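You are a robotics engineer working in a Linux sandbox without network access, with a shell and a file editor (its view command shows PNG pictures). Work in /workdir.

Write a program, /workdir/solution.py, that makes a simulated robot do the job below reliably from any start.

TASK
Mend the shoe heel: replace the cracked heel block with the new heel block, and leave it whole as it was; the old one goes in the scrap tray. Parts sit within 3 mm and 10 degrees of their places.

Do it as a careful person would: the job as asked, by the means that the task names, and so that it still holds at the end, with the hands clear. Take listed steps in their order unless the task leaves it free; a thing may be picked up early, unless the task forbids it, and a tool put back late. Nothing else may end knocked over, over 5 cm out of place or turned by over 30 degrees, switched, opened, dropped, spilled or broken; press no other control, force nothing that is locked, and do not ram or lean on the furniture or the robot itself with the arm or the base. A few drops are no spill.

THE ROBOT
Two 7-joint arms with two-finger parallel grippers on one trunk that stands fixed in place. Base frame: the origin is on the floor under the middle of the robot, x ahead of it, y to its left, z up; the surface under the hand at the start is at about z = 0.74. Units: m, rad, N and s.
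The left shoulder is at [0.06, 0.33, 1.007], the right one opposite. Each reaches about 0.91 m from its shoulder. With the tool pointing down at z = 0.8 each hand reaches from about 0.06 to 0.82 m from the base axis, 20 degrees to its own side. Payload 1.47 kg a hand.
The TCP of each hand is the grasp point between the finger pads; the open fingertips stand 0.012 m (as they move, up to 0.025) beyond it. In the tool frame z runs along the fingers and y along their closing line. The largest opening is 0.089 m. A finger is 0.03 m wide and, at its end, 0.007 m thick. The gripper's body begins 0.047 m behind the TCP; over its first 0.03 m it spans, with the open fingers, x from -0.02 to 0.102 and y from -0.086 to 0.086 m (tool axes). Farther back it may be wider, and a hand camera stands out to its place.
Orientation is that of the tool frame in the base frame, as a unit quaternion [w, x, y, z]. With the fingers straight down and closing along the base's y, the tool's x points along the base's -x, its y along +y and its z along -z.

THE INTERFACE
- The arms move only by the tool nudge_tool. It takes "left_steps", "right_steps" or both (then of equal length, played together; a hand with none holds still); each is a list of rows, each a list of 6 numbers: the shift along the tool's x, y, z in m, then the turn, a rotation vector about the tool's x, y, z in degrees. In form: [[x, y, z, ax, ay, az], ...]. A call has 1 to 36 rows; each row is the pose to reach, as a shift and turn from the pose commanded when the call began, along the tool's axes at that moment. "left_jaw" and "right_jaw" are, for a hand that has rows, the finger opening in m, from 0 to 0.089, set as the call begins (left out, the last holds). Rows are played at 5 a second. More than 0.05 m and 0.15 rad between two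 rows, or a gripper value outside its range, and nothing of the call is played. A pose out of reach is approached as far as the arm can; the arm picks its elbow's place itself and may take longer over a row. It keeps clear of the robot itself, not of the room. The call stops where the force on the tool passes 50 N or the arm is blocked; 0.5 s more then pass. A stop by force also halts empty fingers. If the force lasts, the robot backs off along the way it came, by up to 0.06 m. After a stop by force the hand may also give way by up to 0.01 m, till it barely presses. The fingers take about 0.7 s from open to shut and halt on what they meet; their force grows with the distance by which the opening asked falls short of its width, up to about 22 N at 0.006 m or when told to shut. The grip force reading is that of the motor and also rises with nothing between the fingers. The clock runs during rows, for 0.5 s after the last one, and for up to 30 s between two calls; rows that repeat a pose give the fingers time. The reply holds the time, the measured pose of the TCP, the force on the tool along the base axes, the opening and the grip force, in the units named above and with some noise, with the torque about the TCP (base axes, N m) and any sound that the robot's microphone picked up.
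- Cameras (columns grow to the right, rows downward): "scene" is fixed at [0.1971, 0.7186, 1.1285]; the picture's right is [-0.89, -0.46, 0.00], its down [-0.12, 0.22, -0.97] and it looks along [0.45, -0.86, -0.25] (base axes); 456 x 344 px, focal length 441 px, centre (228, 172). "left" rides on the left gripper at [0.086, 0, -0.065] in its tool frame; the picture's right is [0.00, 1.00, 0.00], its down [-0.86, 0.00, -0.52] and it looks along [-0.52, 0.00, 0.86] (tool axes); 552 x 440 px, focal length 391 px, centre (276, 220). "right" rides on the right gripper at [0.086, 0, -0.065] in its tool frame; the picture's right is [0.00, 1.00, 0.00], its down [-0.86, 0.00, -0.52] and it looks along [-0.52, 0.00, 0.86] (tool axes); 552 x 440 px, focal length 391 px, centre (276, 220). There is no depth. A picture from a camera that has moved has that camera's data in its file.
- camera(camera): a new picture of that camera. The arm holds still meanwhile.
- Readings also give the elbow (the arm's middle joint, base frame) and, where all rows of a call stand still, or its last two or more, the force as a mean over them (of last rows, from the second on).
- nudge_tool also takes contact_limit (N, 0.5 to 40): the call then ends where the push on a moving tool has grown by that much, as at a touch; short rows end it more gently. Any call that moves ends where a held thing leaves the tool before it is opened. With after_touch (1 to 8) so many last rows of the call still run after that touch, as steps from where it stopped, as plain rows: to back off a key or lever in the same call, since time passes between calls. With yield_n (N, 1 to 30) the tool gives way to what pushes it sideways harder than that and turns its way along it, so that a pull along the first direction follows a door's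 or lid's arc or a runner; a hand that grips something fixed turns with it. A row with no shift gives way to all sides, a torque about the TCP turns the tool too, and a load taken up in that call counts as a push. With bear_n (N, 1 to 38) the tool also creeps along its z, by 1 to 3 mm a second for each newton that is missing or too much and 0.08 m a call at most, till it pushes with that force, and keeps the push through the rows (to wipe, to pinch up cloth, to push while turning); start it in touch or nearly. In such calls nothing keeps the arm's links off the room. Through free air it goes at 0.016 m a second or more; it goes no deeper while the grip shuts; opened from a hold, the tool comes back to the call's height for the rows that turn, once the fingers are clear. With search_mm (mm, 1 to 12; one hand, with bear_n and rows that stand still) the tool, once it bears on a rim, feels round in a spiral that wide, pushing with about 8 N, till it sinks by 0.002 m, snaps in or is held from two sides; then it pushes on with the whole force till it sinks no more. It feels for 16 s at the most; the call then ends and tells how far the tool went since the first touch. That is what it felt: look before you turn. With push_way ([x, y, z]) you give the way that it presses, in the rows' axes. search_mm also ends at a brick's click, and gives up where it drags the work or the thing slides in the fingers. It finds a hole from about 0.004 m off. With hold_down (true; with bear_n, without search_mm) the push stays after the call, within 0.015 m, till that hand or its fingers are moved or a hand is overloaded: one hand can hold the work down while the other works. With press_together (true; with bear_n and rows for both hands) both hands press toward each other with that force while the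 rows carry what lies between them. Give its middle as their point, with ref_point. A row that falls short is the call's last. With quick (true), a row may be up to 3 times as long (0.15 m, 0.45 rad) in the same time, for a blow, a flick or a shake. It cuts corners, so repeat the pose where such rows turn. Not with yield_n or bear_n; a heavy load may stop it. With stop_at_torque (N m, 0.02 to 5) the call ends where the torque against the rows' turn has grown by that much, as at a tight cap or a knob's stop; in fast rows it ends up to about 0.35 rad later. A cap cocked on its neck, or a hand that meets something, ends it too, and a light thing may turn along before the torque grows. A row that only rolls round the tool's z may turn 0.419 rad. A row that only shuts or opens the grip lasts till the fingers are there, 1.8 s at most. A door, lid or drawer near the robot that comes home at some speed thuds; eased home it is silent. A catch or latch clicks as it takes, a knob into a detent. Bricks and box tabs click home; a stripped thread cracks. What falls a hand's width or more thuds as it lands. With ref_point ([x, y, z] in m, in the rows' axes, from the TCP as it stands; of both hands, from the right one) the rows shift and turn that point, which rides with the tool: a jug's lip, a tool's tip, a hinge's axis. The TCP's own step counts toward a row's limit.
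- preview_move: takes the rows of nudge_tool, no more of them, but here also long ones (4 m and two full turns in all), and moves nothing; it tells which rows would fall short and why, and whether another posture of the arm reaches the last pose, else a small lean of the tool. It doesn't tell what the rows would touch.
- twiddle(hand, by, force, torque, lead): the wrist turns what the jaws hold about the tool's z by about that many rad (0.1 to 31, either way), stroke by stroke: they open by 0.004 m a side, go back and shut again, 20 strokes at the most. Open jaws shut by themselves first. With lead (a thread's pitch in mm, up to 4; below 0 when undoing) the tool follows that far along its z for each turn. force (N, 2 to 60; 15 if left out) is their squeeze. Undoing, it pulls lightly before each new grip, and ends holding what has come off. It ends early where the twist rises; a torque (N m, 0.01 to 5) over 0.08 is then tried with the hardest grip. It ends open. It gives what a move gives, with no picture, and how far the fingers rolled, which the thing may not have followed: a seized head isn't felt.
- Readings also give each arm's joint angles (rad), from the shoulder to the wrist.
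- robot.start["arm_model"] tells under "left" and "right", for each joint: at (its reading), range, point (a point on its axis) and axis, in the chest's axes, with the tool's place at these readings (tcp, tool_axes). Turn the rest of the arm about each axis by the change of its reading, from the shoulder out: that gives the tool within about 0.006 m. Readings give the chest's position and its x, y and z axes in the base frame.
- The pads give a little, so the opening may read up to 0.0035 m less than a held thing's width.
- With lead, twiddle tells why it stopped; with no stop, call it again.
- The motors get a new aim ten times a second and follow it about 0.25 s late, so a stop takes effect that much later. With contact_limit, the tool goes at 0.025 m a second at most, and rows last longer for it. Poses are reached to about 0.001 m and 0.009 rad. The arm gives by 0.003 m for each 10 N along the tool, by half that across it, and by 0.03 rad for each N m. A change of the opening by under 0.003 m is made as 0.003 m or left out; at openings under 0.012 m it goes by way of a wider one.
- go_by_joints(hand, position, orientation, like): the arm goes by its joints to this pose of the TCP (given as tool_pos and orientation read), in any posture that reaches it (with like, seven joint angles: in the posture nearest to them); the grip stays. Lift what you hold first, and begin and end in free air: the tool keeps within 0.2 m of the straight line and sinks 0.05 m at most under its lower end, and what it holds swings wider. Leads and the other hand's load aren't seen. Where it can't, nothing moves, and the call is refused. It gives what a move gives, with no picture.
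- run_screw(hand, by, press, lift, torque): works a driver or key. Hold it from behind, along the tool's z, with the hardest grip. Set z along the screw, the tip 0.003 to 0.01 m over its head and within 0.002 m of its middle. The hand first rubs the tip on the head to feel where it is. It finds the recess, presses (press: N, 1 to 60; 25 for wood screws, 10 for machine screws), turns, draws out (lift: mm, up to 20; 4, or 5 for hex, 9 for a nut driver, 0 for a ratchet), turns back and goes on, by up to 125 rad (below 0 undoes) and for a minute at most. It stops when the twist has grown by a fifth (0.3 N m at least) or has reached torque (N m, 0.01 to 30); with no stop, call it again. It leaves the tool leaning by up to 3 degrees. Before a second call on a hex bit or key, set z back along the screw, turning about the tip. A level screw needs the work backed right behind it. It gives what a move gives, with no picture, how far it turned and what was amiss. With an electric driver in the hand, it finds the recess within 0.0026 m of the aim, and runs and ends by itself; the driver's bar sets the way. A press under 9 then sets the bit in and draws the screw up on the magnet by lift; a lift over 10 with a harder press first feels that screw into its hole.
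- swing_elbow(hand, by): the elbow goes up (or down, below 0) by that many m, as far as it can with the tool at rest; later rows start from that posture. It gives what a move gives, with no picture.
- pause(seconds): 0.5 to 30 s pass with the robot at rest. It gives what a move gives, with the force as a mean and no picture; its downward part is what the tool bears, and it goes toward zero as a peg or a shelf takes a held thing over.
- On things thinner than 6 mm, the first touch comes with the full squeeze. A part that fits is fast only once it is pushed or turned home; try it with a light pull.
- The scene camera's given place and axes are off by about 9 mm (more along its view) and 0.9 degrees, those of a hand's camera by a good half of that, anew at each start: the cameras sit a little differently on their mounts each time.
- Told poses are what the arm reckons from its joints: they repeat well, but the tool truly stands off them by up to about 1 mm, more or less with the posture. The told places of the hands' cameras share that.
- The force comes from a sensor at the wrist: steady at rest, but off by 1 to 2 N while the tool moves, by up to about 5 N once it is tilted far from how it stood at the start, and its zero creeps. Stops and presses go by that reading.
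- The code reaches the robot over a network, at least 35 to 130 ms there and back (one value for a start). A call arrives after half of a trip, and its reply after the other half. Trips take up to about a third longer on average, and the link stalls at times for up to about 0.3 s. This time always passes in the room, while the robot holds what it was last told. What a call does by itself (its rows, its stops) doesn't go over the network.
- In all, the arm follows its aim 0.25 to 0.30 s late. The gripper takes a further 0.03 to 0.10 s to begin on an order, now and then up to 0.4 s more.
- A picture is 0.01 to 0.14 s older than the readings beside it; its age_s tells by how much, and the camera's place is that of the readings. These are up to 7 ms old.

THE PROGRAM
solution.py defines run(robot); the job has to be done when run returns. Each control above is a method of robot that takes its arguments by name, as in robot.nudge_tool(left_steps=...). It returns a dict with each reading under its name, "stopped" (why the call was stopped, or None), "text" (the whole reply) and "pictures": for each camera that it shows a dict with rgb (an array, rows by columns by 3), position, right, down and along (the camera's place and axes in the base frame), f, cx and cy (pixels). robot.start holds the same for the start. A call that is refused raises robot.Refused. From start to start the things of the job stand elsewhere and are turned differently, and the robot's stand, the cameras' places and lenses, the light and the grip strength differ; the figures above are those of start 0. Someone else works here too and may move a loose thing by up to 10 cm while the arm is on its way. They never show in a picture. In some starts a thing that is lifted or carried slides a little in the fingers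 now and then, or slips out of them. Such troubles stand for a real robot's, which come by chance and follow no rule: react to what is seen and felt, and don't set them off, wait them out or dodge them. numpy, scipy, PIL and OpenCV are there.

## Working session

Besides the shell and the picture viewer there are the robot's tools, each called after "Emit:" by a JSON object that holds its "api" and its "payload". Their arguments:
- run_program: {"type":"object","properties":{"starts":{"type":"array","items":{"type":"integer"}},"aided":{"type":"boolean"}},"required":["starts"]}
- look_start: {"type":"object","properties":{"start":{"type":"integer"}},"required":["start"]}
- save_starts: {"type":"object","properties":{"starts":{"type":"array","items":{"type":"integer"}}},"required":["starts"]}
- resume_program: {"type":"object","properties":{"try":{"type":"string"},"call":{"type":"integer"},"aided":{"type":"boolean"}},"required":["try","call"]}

Start 0 reads:
time_s: 0.0
left_tool_pos: [0.3173, 0.0405, 1.1624]
left_orientation: [0.0, -0.001, 1.0, 0.0]
left_force: [0.0, 0.0, 0.0]
left_ft_torque: [0.0, 0.0, 0.0]
left_gripper_width: 0.0888
left_gripper_force: 0.0
left_joint angles: [0.759, -0.257, 0.068, 1.745, 0.017, 1.653, -2.313]
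left_elbow: [0.0399, 0.3441, 1.304]
right_tool_pos: [0.3492, -0.3038, 1.1367]
right_orientation: [0.0, -0.002, 1.0, 0.0]
right_force: [0.0, 0.0, 0.0]
right_ft_torque: [0.0, 0.0, 0.0]
right_gripper_width: 0.0888
right_gripper_force: 0.0
right_joint angles: [1.279, -0.883, -0.621, 2.047, -0.485, 1.841, -2.433]
right_elbow: [0.032, -0.53, 1.2261]
chest position: [-0.0, 0.0, 1.0071]
chest axes: [[1.0, 0.0004, 0.0], [-0.0004, 1.0, 0.0], [0.0, 0.0, 1.0]]
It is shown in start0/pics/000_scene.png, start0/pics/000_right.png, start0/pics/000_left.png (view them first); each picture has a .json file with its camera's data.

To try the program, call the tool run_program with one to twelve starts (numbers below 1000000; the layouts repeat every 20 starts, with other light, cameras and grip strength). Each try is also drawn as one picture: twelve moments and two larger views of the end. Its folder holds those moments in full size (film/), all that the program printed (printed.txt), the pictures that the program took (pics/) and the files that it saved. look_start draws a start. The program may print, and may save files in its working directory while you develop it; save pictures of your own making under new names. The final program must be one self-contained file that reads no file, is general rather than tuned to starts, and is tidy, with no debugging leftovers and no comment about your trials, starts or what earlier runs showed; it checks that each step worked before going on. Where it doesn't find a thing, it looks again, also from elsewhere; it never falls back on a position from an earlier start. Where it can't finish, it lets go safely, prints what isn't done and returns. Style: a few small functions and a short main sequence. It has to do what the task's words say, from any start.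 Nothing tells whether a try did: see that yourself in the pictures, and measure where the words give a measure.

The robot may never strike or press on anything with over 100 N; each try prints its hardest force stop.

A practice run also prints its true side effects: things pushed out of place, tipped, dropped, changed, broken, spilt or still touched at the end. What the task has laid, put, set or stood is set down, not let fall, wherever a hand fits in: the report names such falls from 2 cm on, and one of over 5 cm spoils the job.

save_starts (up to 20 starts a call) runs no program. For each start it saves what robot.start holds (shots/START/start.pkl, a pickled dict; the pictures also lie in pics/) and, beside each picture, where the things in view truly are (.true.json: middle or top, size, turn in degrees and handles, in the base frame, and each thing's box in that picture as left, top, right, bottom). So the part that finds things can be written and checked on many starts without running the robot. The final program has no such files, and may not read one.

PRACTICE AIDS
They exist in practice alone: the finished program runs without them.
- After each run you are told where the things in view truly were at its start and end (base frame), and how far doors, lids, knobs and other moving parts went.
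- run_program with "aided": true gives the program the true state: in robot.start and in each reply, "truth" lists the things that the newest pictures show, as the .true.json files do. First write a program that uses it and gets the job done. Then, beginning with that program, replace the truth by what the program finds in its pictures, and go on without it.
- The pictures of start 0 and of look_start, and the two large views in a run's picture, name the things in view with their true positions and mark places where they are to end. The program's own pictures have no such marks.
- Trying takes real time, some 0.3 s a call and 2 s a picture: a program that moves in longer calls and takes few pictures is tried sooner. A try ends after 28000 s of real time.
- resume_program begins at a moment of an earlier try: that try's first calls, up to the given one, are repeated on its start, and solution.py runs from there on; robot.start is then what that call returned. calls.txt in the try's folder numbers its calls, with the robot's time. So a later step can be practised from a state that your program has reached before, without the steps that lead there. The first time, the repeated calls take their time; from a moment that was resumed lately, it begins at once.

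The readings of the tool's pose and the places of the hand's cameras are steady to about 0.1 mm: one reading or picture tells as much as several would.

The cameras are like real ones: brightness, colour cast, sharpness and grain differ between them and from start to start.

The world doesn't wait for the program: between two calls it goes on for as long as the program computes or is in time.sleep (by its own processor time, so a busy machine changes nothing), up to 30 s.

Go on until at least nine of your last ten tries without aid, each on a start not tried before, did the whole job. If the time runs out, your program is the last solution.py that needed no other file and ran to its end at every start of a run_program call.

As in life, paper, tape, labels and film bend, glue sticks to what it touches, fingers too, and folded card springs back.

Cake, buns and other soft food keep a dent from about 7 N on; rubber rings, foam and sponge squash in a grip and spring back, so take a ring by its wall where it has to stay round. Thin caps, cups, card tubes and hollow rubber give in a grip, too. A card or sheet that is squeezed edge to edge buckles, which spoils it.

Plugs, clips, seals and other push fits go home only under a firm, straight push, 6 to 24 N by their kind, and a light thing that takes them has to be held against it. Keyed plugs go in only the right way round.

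```bash
cd /workdir; ls -laR . | head -50; cat start0/pics/*.json; nproc; python3 --version
```

```text
.:
total 16
drwxr-xr-x  4 agent agent 4096 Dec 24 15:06 .
drwxr-xr-x 22 root  root  4096 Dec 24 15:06 ..
drwxr-xr-x  2 agent agent 4096 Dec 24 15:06 pics
drwxr-xr-x  3 agent agent 4096 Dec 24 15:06 start0

./pics:
total 8
drwxr-xr-x 2 agent agent 4096 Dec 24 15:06 .
drwxr-xr-x 4 agent agent 4096 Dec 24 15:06 ..

./start0:
total 12
drwxr-xr-x 3 agent agent 4096 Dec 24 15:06 .
drwxr-xr-x 4 agent agent 4096 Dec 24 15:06 ..
drwxr-xr-x 2 agent agent 4096 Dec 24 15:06 pics

./start0/pics:
total 832
drwxr-xr-x 2 agent agent   4096 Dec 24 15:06 .
drwxr-xr-x 3 agent agent   4096 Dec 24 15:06 ..
-rw-r--r-- 1 agent agent    196 Jan  1  1970 000_left.json
-rw-r--r-- 1 agent agent 257653 Jan  1  1970 000_left.png
-rw-r--r-- 1 agent agent    197 Jan  1  1970 000_right.json
-rw-r--r-- 1 agent agent 358079 Jan  1  1970 000_right.png
-rw-r--r-- 1 agent agent    198 Jan  1  1970 000_scene.json
-rw-r--r-- 1 agent agent 210186 Jan  1  1970 000_scene.png
{"position": [0.2304, 0.041, 1.2269], "right": [-0.0012, 1.0, -0.0008], "down": [0.8562, 0.0013, 0.5167], "along": [0.5167, -0.0001, -0.8562], "f": 390.6, "cx": 276.0, "cy": 220.0, "age_s": 0.045}{"position": [0.2624, -0.3036, 1.2014], "right": [-0.0022, 1.0, -0.0004], "down": [0.8563, 0.0022, 0.5163], "along": [0.5163, 0.0007, -0.8563], "f": 390.6, "cx": 276.0, "cy": 220.0, "age_s": 0.031}{"position": [0.1971, 0.7186, 1.1285], "right": [-0.8874, -0.4611, 0.0], "down": [-0.116, 0.2232, -0.9679], "along": [0.4463, -0.8588, -0.2515], "f": 441.2, "cx": 228.0, "cy": 172.0, "age_s": 0.036}2
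Python 3.13.15
```

View /workdir/start0/pics/000_scene.png

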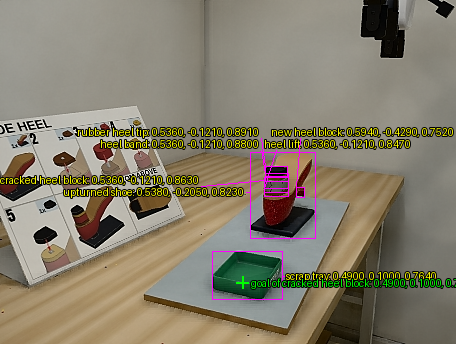

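View /workdir/start0/pics/000_right.png

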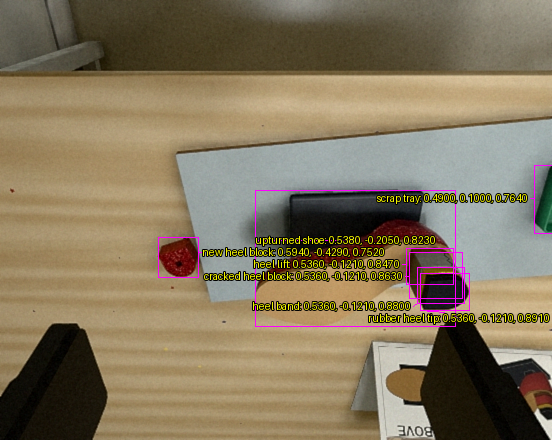

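View /workdir/start0/pics/000_left.png

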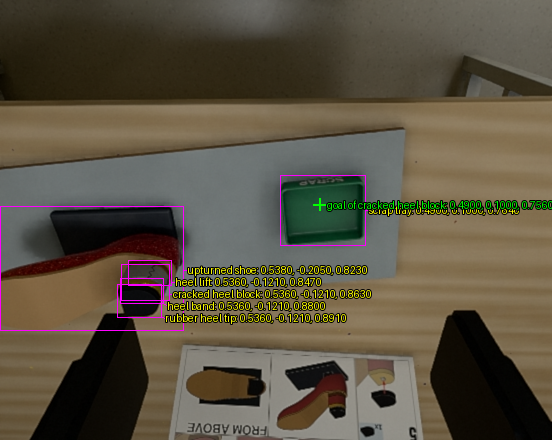

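Emit:
{"api": "save_starts", "payload": {"starts": [0,1,2,3,4,5,6,7,8,9,10,11,12,13,14,15,16,17,18,19]}}

```text
shots/0: start.pkl, pics/000_scene.true.json, pics/000_right.true.json, pics/000_left.true.json
shots/1: start.pkl, pics/000_scene.true.json, pics/000_right.true.json, pics/000_left.true.json
shots/2: start.pkl, pics/000_scene.true.json, pics/000_right.true.json, pics/000_left.true.json
shots/3: start.pkl, pics/000_scene.true.json, pics/000_right.true.json, pics/000_left.true.json
shots/4: start.pkl, pics/000_scene.true.json, pics/000_right.true.json, pics/000_left.true.json
shots/5: start.pkl, pics/000_scene.true.json, pics/000_right.true.json, pics/000_left.true.json
shots/6: start.pkl, pics/000_scene.true.json, pics/000_right.true.json, pics/000_left.true.json
shots/7: start.pkl, pics/000_scene.true.json, pics/000_right.true.json, pics/000_left.true.json
shots/8: start.pkl, pics/000_scene.true.json, pics/000_right.true.json, pics/000_left.true.json
shots/9: start.pkl, pics/000_scene.true.json, pics/000_right.true.json, pics/000_left.true.json
shots/10: start.pkl, pics/000_scene.true.json, pics/000_right.true.json, pics/000_left.true.json
shots/11: start.pkl, pics/000_scene.true.json, pics/000_right.true.json, pics/000_left.true.json
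shots/12: start.pkl, pics/000_scene.true.json, pics/000_right.true.json, pics/000_left.true.json
shots/13: start.pkl, pics/000_scene.true.json, pics/000_right.true.json, pics/000_left.true.json
shots/14: start.pkl, pics/000_scene.true.json, pics/000_right.true.json, pics/000_left.true.json
shots/15: start.pkl, pics/000_scene.true.json, pics/000_right.true.json, pics/000_left.true.json
shots/16: start.pkl, pics/000_scene.true.json, pics/000_right.true.json, pics/000_left.true.json
shots/17: start.pkl, pics/000_scene.true.json, pics/000_right.true.json, pics/000_left.true.json
shots/18: start.pkl, pics/000_scene.true.json, pics/000_right.true.json, pics/000_left.true.json
shots/19: start.pkl, pics/000_scene.true.json, pics/000_right.true.json, pics/000_left.true.json
```

```bash
cd /workdir; ls shots/0 shots/0/pics; cat shots/0/pics/*.true.json; python3 -c "
import pickle
d=pickle.load(open('shots/0/start.pkl','rb'))
for k,v in d.items():
    if k!='pictures': print(k,':',v)
    else:
        for c,p in v.items(): print(c,{a:(b if a!='rgb' else b.shape) for a,b in p.items()})
"
```

```text
shots/0:
pics
start.pkl

shots/0/pics:
000_left.json
000_left.png
000_left.true.json
000_right.json
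000_right.png
000_right.true.json
000_scene.json
000_scene.png
000_scene.true.json
{"time_s": 0.0, "things": [{"name": "upturned shoe", "centre": [0.538, -0.205, 0.823], "size": [0.227, 0.1, 0.142], "yaw": -88.0, "tilt": 0, "foot_top_z": [0.752, 0.894], "box": [0, 206, 183, 330]}, {"name": "heel lift", "centre": [0.536, -0.121, 0.847], "size": [0.048, 0.046, 0.008], "yaw": -88.0, "tilt": 0, "foot_top_z": [0.843, 0.851], "box": [128, 260, 171, 285]}, {"name": "new heel block", "centre": [0.594, -0.429, 0.752], "size": [0.047, 0.045, 0.025], "yaw": -160.0, "tilt": 0, "foot_top_z": [0.74, 0.765]}, {"name": "heel band", "centre": [0.536, -0.121, 0.88], "size": [0.045, 0.043, 0.009], "yaw": -88.0, "tilt": 0, "foot_top_z": [0.876, 0.885], "box": [120, 278, 163, 303]}, {"name": "rubber heel tip", "centre": [0.536, -0.121, 0.891], "size": [0.043, 0.041, 0.011], "yaw": -88.0, "tilt": 0, "foot_top_z": [0.885, 0.896], "box": [117, 284, 161, 317]}, {"name": "cracked heel block", "centre": [0.536, -0.121, 0.863], "size": [0.047, 0.045, 0.025], "yaw": -88.0, "tilt": 0, "foot_top_z": [0.851, 0.876], "box": [121, 264, 169, 300]}, {"name": "scrap tray", "top": [0.49, 0.1, 0.756], "size": [0.104, 0.084], "yaw": -85.0}, {"name": "scrap tray", "centre": [0.49, 0.1, 0.764], "size": [0.11, 0.09, 0.025], "yaw": -85.0, "tilt": 0, "foot_top_z": [0.752, 0.777], "box": [280, 175, 365, 245]}]}{"time_s": 0.0, "things": [{"name": "upturned shoe", "centre": [0.538, -0.205, 0.823], "size": [0.227, 0.1, 0.142], "yaw": -88.0, "tilt": 0, "foot_top_z": [0.752, 0.894], "box": [255, 190, 455, 326]}, {"name": "heel lift", "centre": [0.536, -0.121, 0.847], "size": [0.048, 0.046, 0.008], "yaw": -88.0, "tilt": 0, "foot_top_z": [0.843, 0.851], "box": [406, 248, 453, 284]}, {"name": "new heel block", "centre": [0.594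, -0.429, 0.752], "size": [0.047, 0.045, 0.025], "yaw": -160.0, "tilt": 0, "foot_top_z": [0.74, 0.765], "box": [158, 237, 198, 277]}, {"name": "heel band", "centre": [0.536, -0.121, 0.88], "size": [0.045, 0.043, 0.009], "yaw": -88.0, "tilt": 0, "foot_top_z": [0.876, 0.885], "box": [417, 267, 464, 303]}, {"name": "rubber heel tip", "centre": [0.536, -0.121, 0.891], "size": [0.043, 0.041, 0.011], "yaw": -88.0, "tilt": 0, "foot_top_z": [0.885, 0.896], "box": [420, 273, 469, 310]}, {"name": "cracked heel block", "centre": [0.536, -0.121, 0.863], "size": [0.047, 0.045, 0.025], "yaw": -88.0, "tilt": 0, "foot_top_z": [0.851, 0.876], "box": [409, 252, 462, 298]}, {"name": "scrap tray", "top": [0.49, 0.1, 0.756], "size": [0.104, 0.084], "yaw": -85.0}, {"name": "scrap tray", "centre": [0.49, 0.1, 0.764], "size": [0.11, 0.09, 0.025], "yaw": -85.0, "tilt": 0, "foot_top_z": [0.752, 0.777], "box": [534, 165, 552, 233]}]}{"time_s": 0.0, "things": [{"name": "upturned shoe", "centre": [0.538, -0.205, 0.823], "size": [0.227, 0.1, 0.142], "yaw": -88.0, "tilt": 0, "foot_top_z": [0.752, 0.894], "box": [250, 152, 315, 238]}, {"name": "heel lift", "centre": [0.536, -0.121, 0.847], "size": [0.048, 0.046, 0.008], "yaw": -88.0, "tilt": 0, "foot_top_z": [0.843, 0.851], "box": [264, 188, 288, 196]}, {"name": "new heel block", "centre": [0.594, -0.429, 0.752], "size": [0.047, 0.045, 0.025], "yaw": -160.0, "tilt": 0, "foot_top_z": [0.74, 0.765], "box": [296, 187, 304, 197]}, {"name": "heel band", "centre": [0.536, -0.121, 0.88], "size": [0.045, 0.043, 0.009], "yaw": -88.0, "tilt": 0, "foot_top_z": [0.876, 0.885], "box": [265, 173, 288, 181]}, {"name": "rubber heel tip", "centre": [0.536, -0.121, 0.891], "size": [0.043, 0.041, 0.011], "yaw": -88.0, "tilt": 0, "foot_top_z": [0.885, 0.896], "box": [265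, 166, 287, 176]}, {"name": "cracked heel block", "centre": [0.536, -0.121, 0.863], "size": [0.047, 0.045, 0.025], "yaw": -88.0, "tilt": 0, "foot_top_z": [0.851, 0.876], "box": [264, 177, 288, 192]}, {"name": "scrap tray", "top": [0.49, 0.1, 0.756], "size": [0.104, 0.084], "yaw": -85.0}, {"name": "scrap tray", "centre": [0.49, 0.1, 0.764], "size": [0.11, 0.09, 0.025], "yaw": -85.0, "tilt": 0, "foot_top_z": [0.752, 0.777], "box": [212, 251, 282, 299]}]}stopped : None
text : time_s: 0.0
left_tool_pos: [0.3173, 0.0405, 1.1624]
left_orientation: [0.0, -0.001, 1.0, 0.0]
left_force: [0.0, 0.0, 0.0]
left_ft_torque: [0.0, 0.0, 0.0]
left_gripper_width: 0.0888
left_gripper_force: 0.0
left_joint angles: [0.759, -0.257, 0.068, 1.745, 0.017, 1.653, -2.313]
left_elbow: [0.0399, 0.3441, 1.304]
right_tool_pos: [0.3492, -0.3038, 1.1367]
right_orientation: [0.0, -0.002, 1.0, 0.0]
right_force: [0.0, 0.0, 0.0]
right_ft_torque: [0.0, 0.0, 0.0]
right_gripper_width: 0.0888
right_gripper_force: 0.0
right_joint angles: [1.279, -0.883, -0.621, 2.047, -0.485, 1.841, -2.433]
right_elbow: [0.032, -0.53, 1.2261]
chest position: [-0.0, 0.0, 1.0071]
chest axes: [[1.0, 0.0004, 0.0], [-0.0004, 1.0, 0.0], [0.0, 0.0, 1.0]]
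time_s : 0.0
left_tool_pos : [0.3173, 0.0405, 1.1624]
left_orientation : [0.0, -0.001, 1.0, 0.0]
left_force : [0.0, 0.0, 0.0]
left_ft_torque : [0.0, 0.0, 0.0]
left_gripper_width : 0.0888
left_gripper_force : 0.0
left_joint angles : [0.759, -0.257, 0.068, 1.745, 0.017, 1.653, -2.313]
left_elbow : [0.0399, 0.3441, 1.304]
right_tool_pos : [0.3492, -0.3038, 1.1367]
right_orientation : [0.0, -0.002, 1.0, 0.0]
right_force : [0.0, 0.0, 0.0]
right_ft_torque : [0.0, 0.0, 0.0]
right_gripper_width : 0.0888
right_gripper_force : 0.0
right_joint angles : [1.279, -0.883, -0.621, 2.047, -0.485, 1.841, -2.433]
right_elbow : [0.032, -0.53, 1.2261]
chest position : [-0.0, 0.0, 1.0071]
chest axes : [[1.0, 0.0004, 0.0], [-0.0004, 1.0, 0.0], [0.0, 0.0, 1.0]]
scene {'position': array([0.1971, 0.7186, 1.1285]), 'right': array([-0.8874, -0.4611,  0.    ]), 'down': array([-0.116 ,  0.2232, -0.9679]), 'along': array([ 0.4463, -0.8588, -0.2515]), 'f': 441.2, 'cx': 228.0, 'cy': 172.0, 'age_s': 0.036, 'rgb': (344, 456, 3)}
right {'position': array([ 0.2624, -0.3036,  1.2014]), 'right': array([-2.2e-03,  1.0e+00, -4.0e-04]), 'down': array([0.8563, 0.0022, 0.5163]), 'along': array([ 5.163e-01,  7.000e-04, -8.563e-01]), 'f': 390.6, 'cx': 276.0, 'cy': 220.0, 'age_s': 0.031, 'rgb': (440, 552, 3)}
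left {'position': array([0.2304, 0.041 , 1.2269]), 'right': array([-1.2e-03,  1.0e+00, -8.0e-04]), 'down': array([0.8562, 0.0013, 0.5167]), 'along': array([ 5.167e-01, -1.000e-04, -8.562e-01]), 'f': 390.6, 'cx': 276.0, 'cy': 220.0, 'age_s': 0.045, 'rgb': (440, 552, 3)}
arm_model : {'left': {'at': [0.75992, -0.25691, 0.06824, 1.74498, 0.0171, 1.653, -2.31274], 'range': [[-3.05433, 3.05433], [-2.02458, 2.05949], [-3.05433, 3.05433], [-0.05236, 3.15905], [-3.05433, 3.05433], [-1.65806, 3.10669], [-3.05433, 3.05433]], 'point': [[0.06, 0.33, 0.0], [0.06, 0.33, 0.0], [0.006, 0.3813, 0.2834], [0.0403, 0.3438, 0.2967], [0.266, 0.0963, 0.4021], [0.266, 0.0963, 0.4021], [0.3174, 0.0404, 0.3051]], 'axis': [[0.0, 0.0, -1.0], [0.6889, 0.7248, 0.0], [0.1842, -0.1751, -0.9672], [0.7351, 0.6777, 0.0173], [-0.6745, 0.7337, -0.0822], [0.7362, 0.6768, 0.0003], [-0.0002, -0.0001, 1.0]], 'slides': [False, False, False, False, False, False, False], 'tcp': [0.3175, 0.0404, 0.1553], 'tool_axes': [[-1.0, -0.0014, -0.0002], [-0.0014, 1.0, 0.0001], [0.0002, 0.0001, -1.0]]}, 'right': {'at': [1.27863, -0.88314, -0.62186, 2.04727, -0.48573, 1.84115, -2.43229], 'range': [[-3.05433, 3.05433], [-2.02458, 2.05949], [-3.05433, 3.05433], [-0.05236, 3.15905], [-3.05433, 3.05433], [-1.65806, 3.10669], [-3.05433, 3.05433]], 'point': [[0.06, -0.33, 0.0], [0.06, -0.33, 0.0], [-0.0052, -0.5468, 0.186], [0.0319, -0.5297, 0.2189], [0.2916, -0.3535, 0.3765], [0.2916, -0.3535, 0.3765], [0.3492, -0.3039, 0.2795]], 'axis': [[0.0, 0.0, 1.0], [-0.9576, 0.288, 0.0], [-0.2226, -0.74, 0.6347], [-0.6719, 0.5882, 0.4501], [0.7298, 0.6293, 0.2671], [-0.6531, 0.7573, 0.0004], [-0.0002, 0.0003, -1.0]], 'slides': [False, False, False, False, False, False, False], 'tcp': [0.3491, -0.3038, 0.1297], 'tool_axes': [[-1.0, -0.0023, 0.0002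], [-0.0023, 1.0, 0.0003], [-0.0002, 0.0003, -1.0]]}}
```

```bash
cd /workdir; cat > sheet.py <<'E'
import pickle,sys,numpy as np,cv2,json
from PIL import Image
for cam in ['scene','left','right']:
    for half in range(2):
        ims=[]
        for s in range(half*10,half*10+10):
            d=pickle.load(open(f'shots/{s}/start.pkl','rb'))
            im=d['pictures'][cam]['rgb'].copy()
            im=cv2.resize(im,(480,380))
            cv2.putText(im,str(s),(5,25),0,0.9,(255,255,0),2)
            ims.append(im)
        ims+= [np.zeros_like(ims[0])]*2
        Image.fromarray(np.vstack([np.hstack(ims[i*4:i*4+4]) for i in range(3)])).save(f'pics/sheet_{cam}{half}.png')
for s in range(20):
    T={}
    for cam in ['scene','left','right']:
        for t in json.load(open(f'shots/{s}/pics/000_{cam}.true.json'))['things']:
            if 'centre' in t: T[t['name']]=t
    d=pickle.load(open(f'shots/{s}/start.pkl','rb'))
    print('---',s,d['left_tool_pos'],d['right_tool_pos'],d['chest position'],d['pictures']['scene']['position'],d['pictures']['scene']['rgb'].shape,d['pictures']['left']['rgb'].shape,d['pictures']['left']['f'])
    for n,t in sorted(T.items()): print('   ',n,t['centre'],t['size'],t['yaw'],t['tilt'],t['foot_top_z'])
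E
python3 sheet.py
```

```text
--- 0 [0.3173, 0.0405, 1.1624] [0.3492, -0.3038, 1.1367] [-0.0, 0.0, 1.0071] [0.1971 0.7186 1.1285] (344, 456, 3) (440, 552, 3) 390.6
    cracked heel block [0.536, -0.121, 0.863] [0.047, 0.045, 0.025] -88.0 0 [0.851, 0.876]
    heel band [0.536, -0.121, 0.88] [0.045, 0.043, 0.009] -88.0 0 [0.876, 0.885]
    heel lift [0.536, -0.121, 0.847] [0.048, 0.046, 0.008] -88.0 0 [0.843, 0.851]
    new heel block [0.594, -0.429, 0.752] [0.047, 0.045, 0.025] -160.0 0 [0.74, 0.765]
    rubber heel tip [0.536, -0.121, 0.891] [0.043, 0.041, 0.011] -88.0 0 [0.885, 0.896]
    scrap tray [0.49, 0.1, 0.764] [0.11, 0.09, 0.025] -85.0 0 [0.752, 0.777]
    upturned shoe [0.538, -0.205, 0.823] [0.227, 0.1, 0.142] -88.0 0 [0.752, 0.894]
--- 1 [0.4288, 0.1733, 1.0653] [0.3686, -0.1326, 1.0842] [-0.0004, 0.0001, 1.0068] [0.0459 0.6719 1.4387] (344, 456, 3) (440, 552, 3) 390.6
    cracked heel block [0.532, 0.06, 0.863] [0.047, 0.045, 0.025] -105.0 0 [0.851, 0.876]
    heel band [0.532, 0.06, 0.88] [0.045, 0.043, 0.009] -105.0 0 [0.876, 0.885]
    heel leaflet [0.778, 0.254, 0.873] [0.42, 0.193, 0.265] -87.0 0 [0.74, 1.005]
    heel lift [0.532, 0.06, 0.847] [0.048, 0.046, 0.008] -105.0 0 [0.843, 0.851]
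    heel work board [0.489, 0.064, 0.746] [0.62, 0.24, 0.012] -89.0 0 [0.74, 0.752]
    new heel block [0.362, -0.234, 0.761] [0.047, 0.045, 0.025] 91.0 25 [0.74, 0.782]
    rubber heel tip [0.532, 0.06, 0.891] [0.043, 0.041, 0.011] -105.0 0 [0.885, 0.896]
    scrap tray [0.466, 0.264, 0.764] [0.11, 0.09, 0.025] -89.0 0 [0.752, 0.777]
    upturned shoe [0.51, -0.021, 0.823] [0.227, 0.1, 0.142] -105.0 0 [0.752, 0.894]
--- 2 [0.4251, 0.1821, 1.06] [0.3728, -0.1205, 1.1444] [0.0, -0.0, 1.0067] [0.6742 0.8596 1.2284] (344, 456, 3) (440, 552, 3) 390.6
    cracked heel block [0.602, 0.071, 0.863] [0.047, 0.045, 0.025] -75.0 0 [0.851, 0.876]
    heel band [0.602, 0.07, 0.88] [0.045, 0.043, 0.009] -75.0 0 [0.876, 0.885]
    heel lift [0.602, 0.071, 0.847] [0.048, 0.046, 0.008] -75.0 0 [0.843, 0.851]
    heel work board [0.603, -0.022, 0.746] [0.62, 0.24, 0.012] -88.0 0 [0.74, 0.752]
    new heel block [0.53, -0.311, 0.764] [0.047, 0.045, 0.025] -77.0 0 [0.752, 0.777]
    rubber heel tip [0.602, 0.07, 0.891] [0.043, 0.041, 0.011] -75.0 0 [0.885, 0.896]
    scrap tray [0.576, 0.177, 0.764] [0.11, 0.09, 0.025] -88.0 0 [0.752, 0.777]
    upturned shoe [0.623, -0.011, 0.823] [0.227, 0.1, 0.142] -75.0 0 [0.752, 0.894]
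--- 3 [0.3404, 0.194, 1.1495] [0.4227, -0.1881, 1.0755] [-0.0, -0.0001, 1.007] [0.1574 1.1166 1.2158] (344, 456, 3) (440, 552, 3) 390.6
    cracked heel block [0.63, 0.104, 0.863] [0.047, 0.045, 0.025] -89.0 0 [0.851, 0.876]
    heel band [0.63, 0.104, 0.88] [0.045, 0.043, 0.009] -89.0 0 [0.876, 0.885]
    heel lift [0.63, 0.104, 0.847] [0.048, 0.046, 0.008] -89.0 0 [0.843, 0.851]
    heel work board [0.627, 0.014, 0.746] [0.62, 0.24, 0.012] -91.0 0 [0.74, 0.752]
    new heel block [0.63, -0.324, 0.752] [0.047, 0.045, 0.025] -52.0 0 [0.74, 0.765]
    rubber heel tip [0.63, 0.104, 0.891] [0.043, 0.041, 0.011] -89.0 0 [0.885, 0.896]
    upturned shoe [0.63, 0.02, 0.823] [0.227, 0.1, 0.142] -89.0 0 [0.752, 0.894]
--- 4 [0.3519, 0.3003, 1.0995] [0.3177, -0.0406, 1.1406] [-0.0001, 0.0, 1.0071] [0.3783 0.9273 1.1483] (344, 456, 3) (440, 552, 3) 390.6
    cracked heel block [0.638, 0.195, 0.863] [0.047, 0.045, 0.025] -56.0 0 [0.851, 0.876]
    heel band [0.638, 0.195, 0.88] [0.045, 0.043, 0.009] -56.0 0 [0.876, 0.885]
    heel lift [0.638, 0.195, 0.847] [0.048, 0.046, 0.008] -56.0 0 [0.843, 0.851]
    new heel block [0.681, -0.232, 0.752] [0.047, 0.045, 0.025] 95.0 0 [0.74, 0.765]
    rubber heel tip [0.638, 0.195, 0.891] [0.043, 0.041, 0.011] -56.0 0 [0.885, 0.896]
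    upturned shoe [0.685, 0.125, 0.823] [0.227, 0.1, 0.142] -56.0 0 [0.752, 0.894]
--- 5 [0.3289, 0.213, 1.1376] [0.3843, -0.074, 1.112] [0.0, -0.0, 1.0071] [0.14   0.7405 1.369 ] (344, 456, 3) (440, 552, 3) 390.6
    cracked heel block [0.533, 0.122, 0.863] [0.047, 0.045, 0.025] -115.0 0 [0.851, 0.876]
    heel band [0.533, 0.121, 0.88] [0.045, 0.043, 0.009] -115.0 0 [0.876, 0.885]
    heel lift [0.533, 0.122, 0.847] [0.048, 0.046, 0.008] -115.0 0 [0.843, 0.851]
    heel work board [0.482, 0.065, 0.746] [0.62, 0.24, 0.012] -89.0 0 [0.74, 0.752]
    new heel block [0.411, -0.258, 0.761] [0.047, 0.045, 0.025] -83.0 22 [0.74, 0.782]
    rubber heel tip [0.533, 0.121, 0.891] [0.043, 0.041, 0.011] -115.0 0 [0.885, 0.896]
    scrap tray [0.457, 0.264, 0.764] [0.11, 0.09, 0.025] -89.0 0 [0.752, 0.777]
    upturned shoe [0.498, 0.045, 0.823] [0.227, 0.1, 0.142] -115.0 0 [0.752, 0.894]
--- 6 [0.3906, 0.2476, 1.0724] [0.3621, -0.149, 1.1291] [0.0001, 0.0, 1.0069] [0.003  1.0159 1.2517] (344, 456, 3) (440, 552, 3) 390.6
    cracked heel block [0.632, 0.114, 0.863] [0.047, 0.045, 0.025] -85.0 0 [0.851, 0.876]
    heel band [0.632, 0.114, 0.88] [0.045, 0.043, 0.009] -85.0 0 [0.876, 0.885]
    heel lift [0.632, 0.114, 0.847] [0.048, 0.046, 0.008] -85.0 0 [0.843, 0.851]
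    new heel block [0.611, -0.28, 0.759] [0.047, 0.045, 0.025] 48.0 18 [0.737, 0.781]
    rubber heel tip [0.632, 0.114, 0.891] [0.043, 0.041, 0.011] -85.0 0 [0.885, 0.896]
    scrap tray [0.653, 0.251, 0.764] [0.11, 0.09, 0.025] -88.0 0 [0.752, 0.777]
    upturned shoe [0.64, 0.03, 0.823] [0.227, 0.1, 0.142] -85.0 0 [0.752, 0.894]
--- 7 [0.4205, 0.1939, 1.0545] [0.3628, -0.1478, 1.1549] [0.0, -0.0001, 1.0068] [0.0137 1.0712 1.2376] (344, 456, 3) (440, 552, 3) 390.6
    cracked heel block [0.485, 0.025, 0.863] [0.047, 0.045, 0.025] -115.0 0 [0.851, 0.876]
    heel band [0.485, 0.025, 0.88] [0.045, 0.043, 0.009] -115.0 0 [0.876, 0.885]
    heel leaflet [0.78, 0.116, 0.873] [0.42, 0.193, 0.265] -92.0 0 [0.74, 1.005]
    heel lift [0.485, 0.025, 0.847] [0.048, 0.046, 0.008] -115.0 0 [0.843, 0.851]
    heel work board [0.472, -0.007, 0.746] [0.62, 0.24, 0.012] -86.0 0 [0.74, 0.752]
    new heel block [0.488, -0.302, 0.764] [0.047, 0.045, 0.025] 131.0 0 [0.752, 0.777]
    rubber heel tip [0.485, 0.024, 0.891] [0.043, 0.041, 0.011] -115.0 0 [0.885, 0.896]
    scrap tray [0.438, 0.191, 0.764] [0.11, 0.09, 0.025] -86.0 0 [0.752, 0.777]
    upturned shoe [0.449, -0.052, 0.823] [0.227, 0.1, 0.142] -115.0 0 [0.752, 0.894]
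--- 8 [0.3441, 0.1856, 1.1386] [0.435, -0.1569, 1.0562] [0.0, 0.0001, 1.0069] [-0.1111  1.1922  1.1444] (344, 456, 3) (440, 552, 3) 390.6
    cracked heel block [0.543, 0.075, 0.863] [0.047, 0.045, 0.025] -73.0 0 [0.851, 0.876]
    heel band [0.543, 0.075, 0.88] [0.045, 0.043, 0.009] -73.0 0 [0.876, 0.885]
    heel lift [0.543, 0.075, 0.847] [0.048, 0.046, 0.008] -73.0 0 [0.843, 0.851]
    heel work board [0.548, 0.095, 0.746] [0.62, 0.24, 0.012] -88.0 0 [0.74, 0.752]
    new heel block [0.558, -0.171, 0.764] [0.047, 0.045, 0.025] -109.0 0 [0.752, 0.777]
    rubber heel tip [0.543, 0.075, 0.891] [0.043, 0.041, 0.011] -73.0 0 [0.885, 0.896]
    scrap tray [0.523, 0.295, 0.764] [0.11, 0.09, 0.025] -88.0 0 [0.752, 0.777]
    upturned shoe [0.568, -0.005, 0.823] [0.227, 0.1, 0.142] -73.0 0 [0.752, 0.894]
--- 9 [0.362, 0.1488, 1.147] [0.3992, -0.2343, 1.0591] [-0.0, 0.0001, 1.0071] [0.2237 0.594  1.3702] (344, 456, 3) (440, 552, 3) 390.6
    cracked heel block [0.532, -0.004, 0.863] [0.047, 0.045, 0.025] -77.0 0 [0.851, 0.876]
    heel band [0.532, -0.004, 0.88] [0.045, 0.043, 0.009] -77.0 0 [0.876, 0.885]
    heel lift [0.532, -0.004, 0.847] [0.048, 0.046, 0.008] -77.0 0 [0.843, 0.851]
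    heel work board [0.553, -0.042, 0.746] [0.62, 0.24, 0.012] -90.0 0 [0.74, 0.752]
    new heel block [0.447, -0.366, 0.761] [0.047, 0.045, 0.025] -130.0 16 [0.74, 0.782]
    rubber heel tip [0.532, -0.004, 0.891] [0.043, 0.041, 0.011] -77.0 0 [0.885, 0.896]
    scrap tray [0.535, 0.158, 0.764] [0.11, 0.09, 0.025] -90.0 0 [0.752, 0.777]
    upturned shoe [0.551, -0.086, 0.823] [0.227, 0.1, 0.142] -77.0 0 [0.752, 0.894]
--- 10 [0.4116, 0.2119, 1.0643] [0.3715, -0.1249, 1.0935] [0.0001, -0.0001, 1.0071] [0.0356 1.0081 1.4287] (344, 456, 3) (440, 552, 3) 390.6
    cracked heel block [0.61, 0.086, 0.863] [0.047, 0.045, 0.025] -108.0 0 [0.851, 0.876]
    heel band [0.61, 0.086, 0.88] [0.045, 0.043, 0.009] -108.0 0 [0.876, 0.885]
    heel lift [0.61, 0.086, 0.847] [0.048, 0.046, 0.008] -108.0 0 [0.843, 0.851]
    heel work board [0.614, 0.051, 0.746] [0.62, 0.24, 0.012] -94.0 0 [0.74, 0.752]
    new heel block [0.536, -0.229, 0.764] [0.047, 0.045, 0.025] 17.0 0 [0.752, 0.777]
    rubber heel tip [0.61, 0.086, 0.891] [0.043, 0.041, 0.011] -108.0 0 [0.885, 0.896]
    scrap tray [0.61, 0.252, 0.764] [0.11, 0.09, 0.025] -94.0 0 [0.752, 0.777]
    upturned shoe [0.583, 0.006, 0.823] [0.227, 0.1, 0.142] -108.0 0 [0.752, 0.894]
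--- 11 [0.3997, 0.2339, 1.1291] [0.37, -0.1271, 1.1251] [0.0, -0.0001, 1.007] [0.1601 1.103  1.2933] (344, 456, 3) (440, 552, 3) 390.6
    cracked heel block [0.649, 0.13, 0.863] [0.047, 0.045, 0.025] -92.0 0 [0.851, 0.876]
    heel band [0.649, 0.13, 0.88] [0.045, 0.043, 0.009] -92.0 0 [0.876, 0.885]
    heel lift [0.649, 0.13, 0.847] [0.048, 0.046, 0.008] -92.0 0 [0.843, 0.851]
    new heel block [0.622, -0.216, 0.76] [0.047, 0.045, 0.025] 30.0 22 [0.737, 0.783]
    rubber heel tip [0.649, 0.13, 0.891] [0.043, 0.041, 0.011] -92.0 0 [0.885, 0.896]
    scrap tray [0.513, -0.006, 0.764] [0.11, 0.09, 0.025] -77.0 12 [0.74, 0.787]
    upturned shoe [0.646, 0.046, 0.823] [0.227, 0.1, 0.142] -92.0 0 [0.752, 0.894]
--- 12 [0.3634, 0.1443, 1.1073] [0.4132, -0.2101, 1.0572] [-0.0001, -0.0001, 1.0069] [0.0742 0.8049 1.2245] (344, 456, 3) (440, 552, 3) 390.6
    cracked heel block [0.496, 0.043, 0.863] [0.047, 0.045, 0.025] -72.0 0 [0.851, 0.876]
    heel band [0.496, 0.043, 0.88] [0.045, 0.043, 0.009] -72.0 0 [0.876, 0.885]
    heel lift [0.496, 0.043, 0.847] [0.048, 0.046, 0.008] -72.0 0 [0.843, 0.851]
    heel work board [0.52, 0.06, 0.746] [0.62, 0.24, 0.012] -90.0 0 [0.74, 0.752]
    new heel block [0.432, -0.278, 0.758] [0.047, 0.045, 0.025] 45.0 14 [0.738, 0.778]
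    rubber heel tip [0.496, 0.043, 0.891] [0.043, 0.041, 0.011] -72.0 0 [0.885, 0.896]
    scrap tray [0.5, 0.26, 0.764] [0.11, 0.09, 0.025] -90.0 0 [0.752, 0.777]
    upturned shoe [0.522, -0.037, 0.823] [0.227, 0.1, 0.142] -72.0 0 [0.752, 0.894]
--- 13 [0.3631, 0.1468, 1.1488] [0.3749, -0.1133, 1.1469] [-0.0001, 0.0, 1.007] [-0.1687  0.9966  1.1372] (344, 456, 3) (440, 552, 3) 390.6
    cracked heel block [0.529, 0.039, 0.863] [0.047, 0.045, 0.025] -78.0 0 [0.851, 0.876]
    heel band [0.529, 0.039, 0.88] [0.045, 0.043, 0.009] -78.0 0 [0.876, 0.885]
    heel lift [0.529, 0.039, 0.847] [0.048, 0.046, 0.008] -78.0 0 [0.843, 0.851]
    heel work board [0.52, 0.057, 0.746] [0.62, 0.24, 0.012] -92.0 0 [0.74, 0.752]
    new heel block [0.447, -0.265, 0.76] [0.047, 0.045, 0.025] 168.0 22 [0.738, 0.782]
    rubber heel tip [0.529, 0.039, 0.891] [0.043, 0.041, 0.011] -78.0 0 [0.885, 0.896]
    scrap tray [0.506, 0.257, 0.764] [0.11, 0.09, 0.025] -92.0 0 [0.752, 0.777]
    upturned shoe [0.546, -0.044, 0.823] [0.227, 0.1, 0.142] -78.0 0 [0.752, 0.894]
--- 14 [0.4402, 0.1424, 1.0656] [0.3464, -0.1826, 1.1089] [0.0, 0.0001, 1.0071] [-0.1286  0.9478  1.3396] (344, 456, 3) (440, 552, 3) 390.6
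    cracked heel block [0.478, -0.001, 0.863] [0.047, 0.045, 0.025] -59.0 0 [0.851, 0.876]
    heel band [0.478, -0.001, 0.88] [0.045, 0.043, 0.009] -59.0 0 [0.876, 0.885]
    heel leaflet [0.775, 0.13, 0.873] [0.42, 0.193, 0.265] -87.0 0 [0.74, 1.005]
    heel lift [0.478, -0.001, 0.847] [0.048, 0.046, 0.008] -59.0 0 [0.843, 0.851]
    heel work board [0.494, -0.037, 0.746] [0.62, 0.24, 0.012] -86.0 0 [0.74, 0.752]
    new heel block [0.483, -0.371, 0.759] [0.047, 0.045, 0.025] 102.0 16 [0.739, 0.778]
    rubber heel tip [0.478, -0.001, 0.891] [0.043, 0.041, 0.011] -59.0 0 [0.885, 0.896]
    scrap tray [0.461, 0.161, 0.764] [0.11, 0.09, 0.025] -86.0 0 [0.752, 0.777]
    upturned shoe [0.521, -0.073, 0.823] [0.227, 0.1, 0.142] -59.0 0 [0.752, 0.894]
--- 15 [0.4024, 0.2288, 1.059] [0.3706, -0.1265, 1.1436] [-0.0001, 0.0, 1.0072] [0.2284 0.7756 1.4328] (344, 456, 3) (440, 552, 3) 390.6
    cracked heel block [0.595, 0.124, 0.863] [0.047, 0.045, 0.025] -110.0 0 [0.851, 0.876]
    heel band [0.595, 0.124, 0.88] [0.045, 0.043, 0.009] -110.0 0 [0.876, 0.885]
    heel lift [0.595, 0.124, 0.847] [0.048, 0.046, 0.008] -110.0 0 [0.843, 0.851]
    heel work board [0.569, 0.149, 0.746] [0.62, 0.24, 0.012] -86.0 0 [0.74, 0.752]
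    new heel block [0.533, -0.182, 0.759] [0.047, 0.045, 0.025] 103.0 18 [0.739, 0.779]
    rubber heel tip [0.595, 0.124, 0.891] [0.043, 0.041, 0.011] -110.0 0 [0.885, 0.896]
    scrap tray [0.534, 0.347, 0.764] [0.11, 0.09, 0.025] -86.0 0 [0.752, 0.777]
    upturned shoe [0.566, 0.044, 0.823] [0.227, 0.1, 0.142] -110.0 0 [0.752, 0.894]
--- 16 [0.36, 0.1546, 1.087] [0.3721, -0.1224, 1.16] [0.0, 0.0001, 1.0069] [0.0466 0.6683 1.174 ] (344, 456, 3) (440, 552, 3) 390.6
    cracked heel block [0.637, 0.012, 0.863] [0.047, 0.045, 0.025] -50.0 0 [0.851, 0.876]
    heel band [0.637, 0.012, 0.88] [0.045, 0.043, 0.009] -50.0 0 [0.876, 0.885]
    heel lift [0.637, 0.012, 0.847] [0.048, 0.046, 0.008] -50.0 0 [0.843, 0.851]
    new heel block [0.583, -0.23, 0.764] [0.047, 0.045, 0.025] 82.0 0 [0.752, 0.777]
    rubber heel tip [0.637, 0.012, 0.891] [0.043, 0.041, 0.011] -50.0 0 [0.885, 0.896]
    scrap tray [0.652, 0.243, 0.764] [0.11, 0.09, 0.025] -88.0 0 [0.752, 0.777]
    upturned shoe [0.692, -0.052, 0.823] [0.227, 0.1, 0.142] -50.0 0 [0.752, 0.894]
--- 17 [0.3819, 0.0868, 1.0726] [0.3363, -0.2011, 1.1302] [0.0001, 0.0, 1.007] [0.6117 0.8176 1.1414] (344, 456, 3) (440, 552, 3) 390.6
    cracked heel block [0.641, -0.015, 0.863] [0.047, 0.045, 0.025] -96.0 0 [0.851, 0.876]
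    heel band [0.641, -0.015, 0.88] [0.045, 0.043, 0.009] -96.0 0 [0.876, 0.885]
    heel lift [0.641, -0.015, 0.847] [0.048, 0.046, 0.008] -96.0 0 [0.843, 0.851]
    heel work board [0.6, -0.053, 0.746] [0.62, 0.24, 0.012] -88.0 0 [0.74, 0.752]
    new heel block [0.517, -0.344, 0.764] [0.047, 0.045, 0.025] 90.0 0 [0.752, 0.777]
    rubber heel tip [0.641, -0.015, 0.891] [0.043, 0.041, 0.011] -96.0 0 [0.885, 0.896]
    scrap tray [0.494, 0.002, 0.764] [0.11, 0.09, 0.025] -95.0 0 [0.752, 0.777]
    upturned shoe [0.632, -0.099, 0.823] [0.227, 0.1, 0.142] -96.0 0 [0.752, 0.894]
--- 18 [0.367, 0.2814, 1.0753] [0.3751, -0.1151, 1.1594] [0.0002, 0.0001, 1.0071] [0.2379 0.8446 1.1781] (344, 456, 3) (440, 552, 3) 390.6
    cracked heel block [0.638, 0.176, 0.863] [0.047, 0.045, 0.025] -83.0 0 [0.851, 0.876]
    heel band [0.638, 0.176, 0.88] [0.045, 0.043, 0.009] -83.0 0 [0.876, 0.885]
    heel lift [0.638, 0.176, 0.847] [0.048, 0.046, 0.008] -83.0 0 [0.843, 0.851]
    new heel block [0.646, -0.249, 0.761] [0.047, 0.045, 0.025] 18.0 24 [0.738, 0.783]
    rubber heel tip [0.638, 0.176, 0.891] [0.043, 0.041, 0.011] -83.0 0 [0.885, 0.896]
    scrap tray [0.57, 0.268, 0.764] [0.11, 0.09, 0.025] -84.0 0 [0.752, 0.777]
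    upturned shoe [0.648, 0.092, 0.823] [0.227, 0.1, 0.142] -83.0 0 [0.752, 0.894]
--- 19 [0.3646, 0.2857, 1.1064] [0.3869, -0.063, 1.1476] [-0.0001, -0.0001, 1.007] [0.2591 0.9257 1.1372] (344, 456, 3) (440, 552, 3) 390.6
    cracked heel block [0.515, 0.129, 0.863] [0.047, 0.045, 0.025] -75.0 0 [0.851, 0.876]
    heel band [0.515, 0.129, 0.88] [0.045, 0.043, 0.009] -75.0 0 [0.876, 0.885]
    heel lift [0.515, 0.129, 0.847] [0.048, 0.046, 0.008] -75.0 0 [0.843, 0.851]
    heel work board [0.527, 0.121, 0.746] [0.62, 0.24, 0.012] -89.0 0 [0.74, 0.752]
    new heel block [0.423, -0.203, 0.761] [0.047, 0.045, 0.025] -97.0 25 [0.74, 0.783]
    rubber heel tip [0.515, 0.129, 0.891] [0.043, 0.041, 0.011] -75.0 0 [0.885, 0.896]
    scrap tray [0.503, 0.32, 0.764] [0.11, 0.09, 0.025] -89.0 0 [0.752, 0.777]
    upturned shoe [0.536, 0.048, 0.823] [0.227, 0.1, 0.142] -75.0 0 [0.752, 0.894]
```

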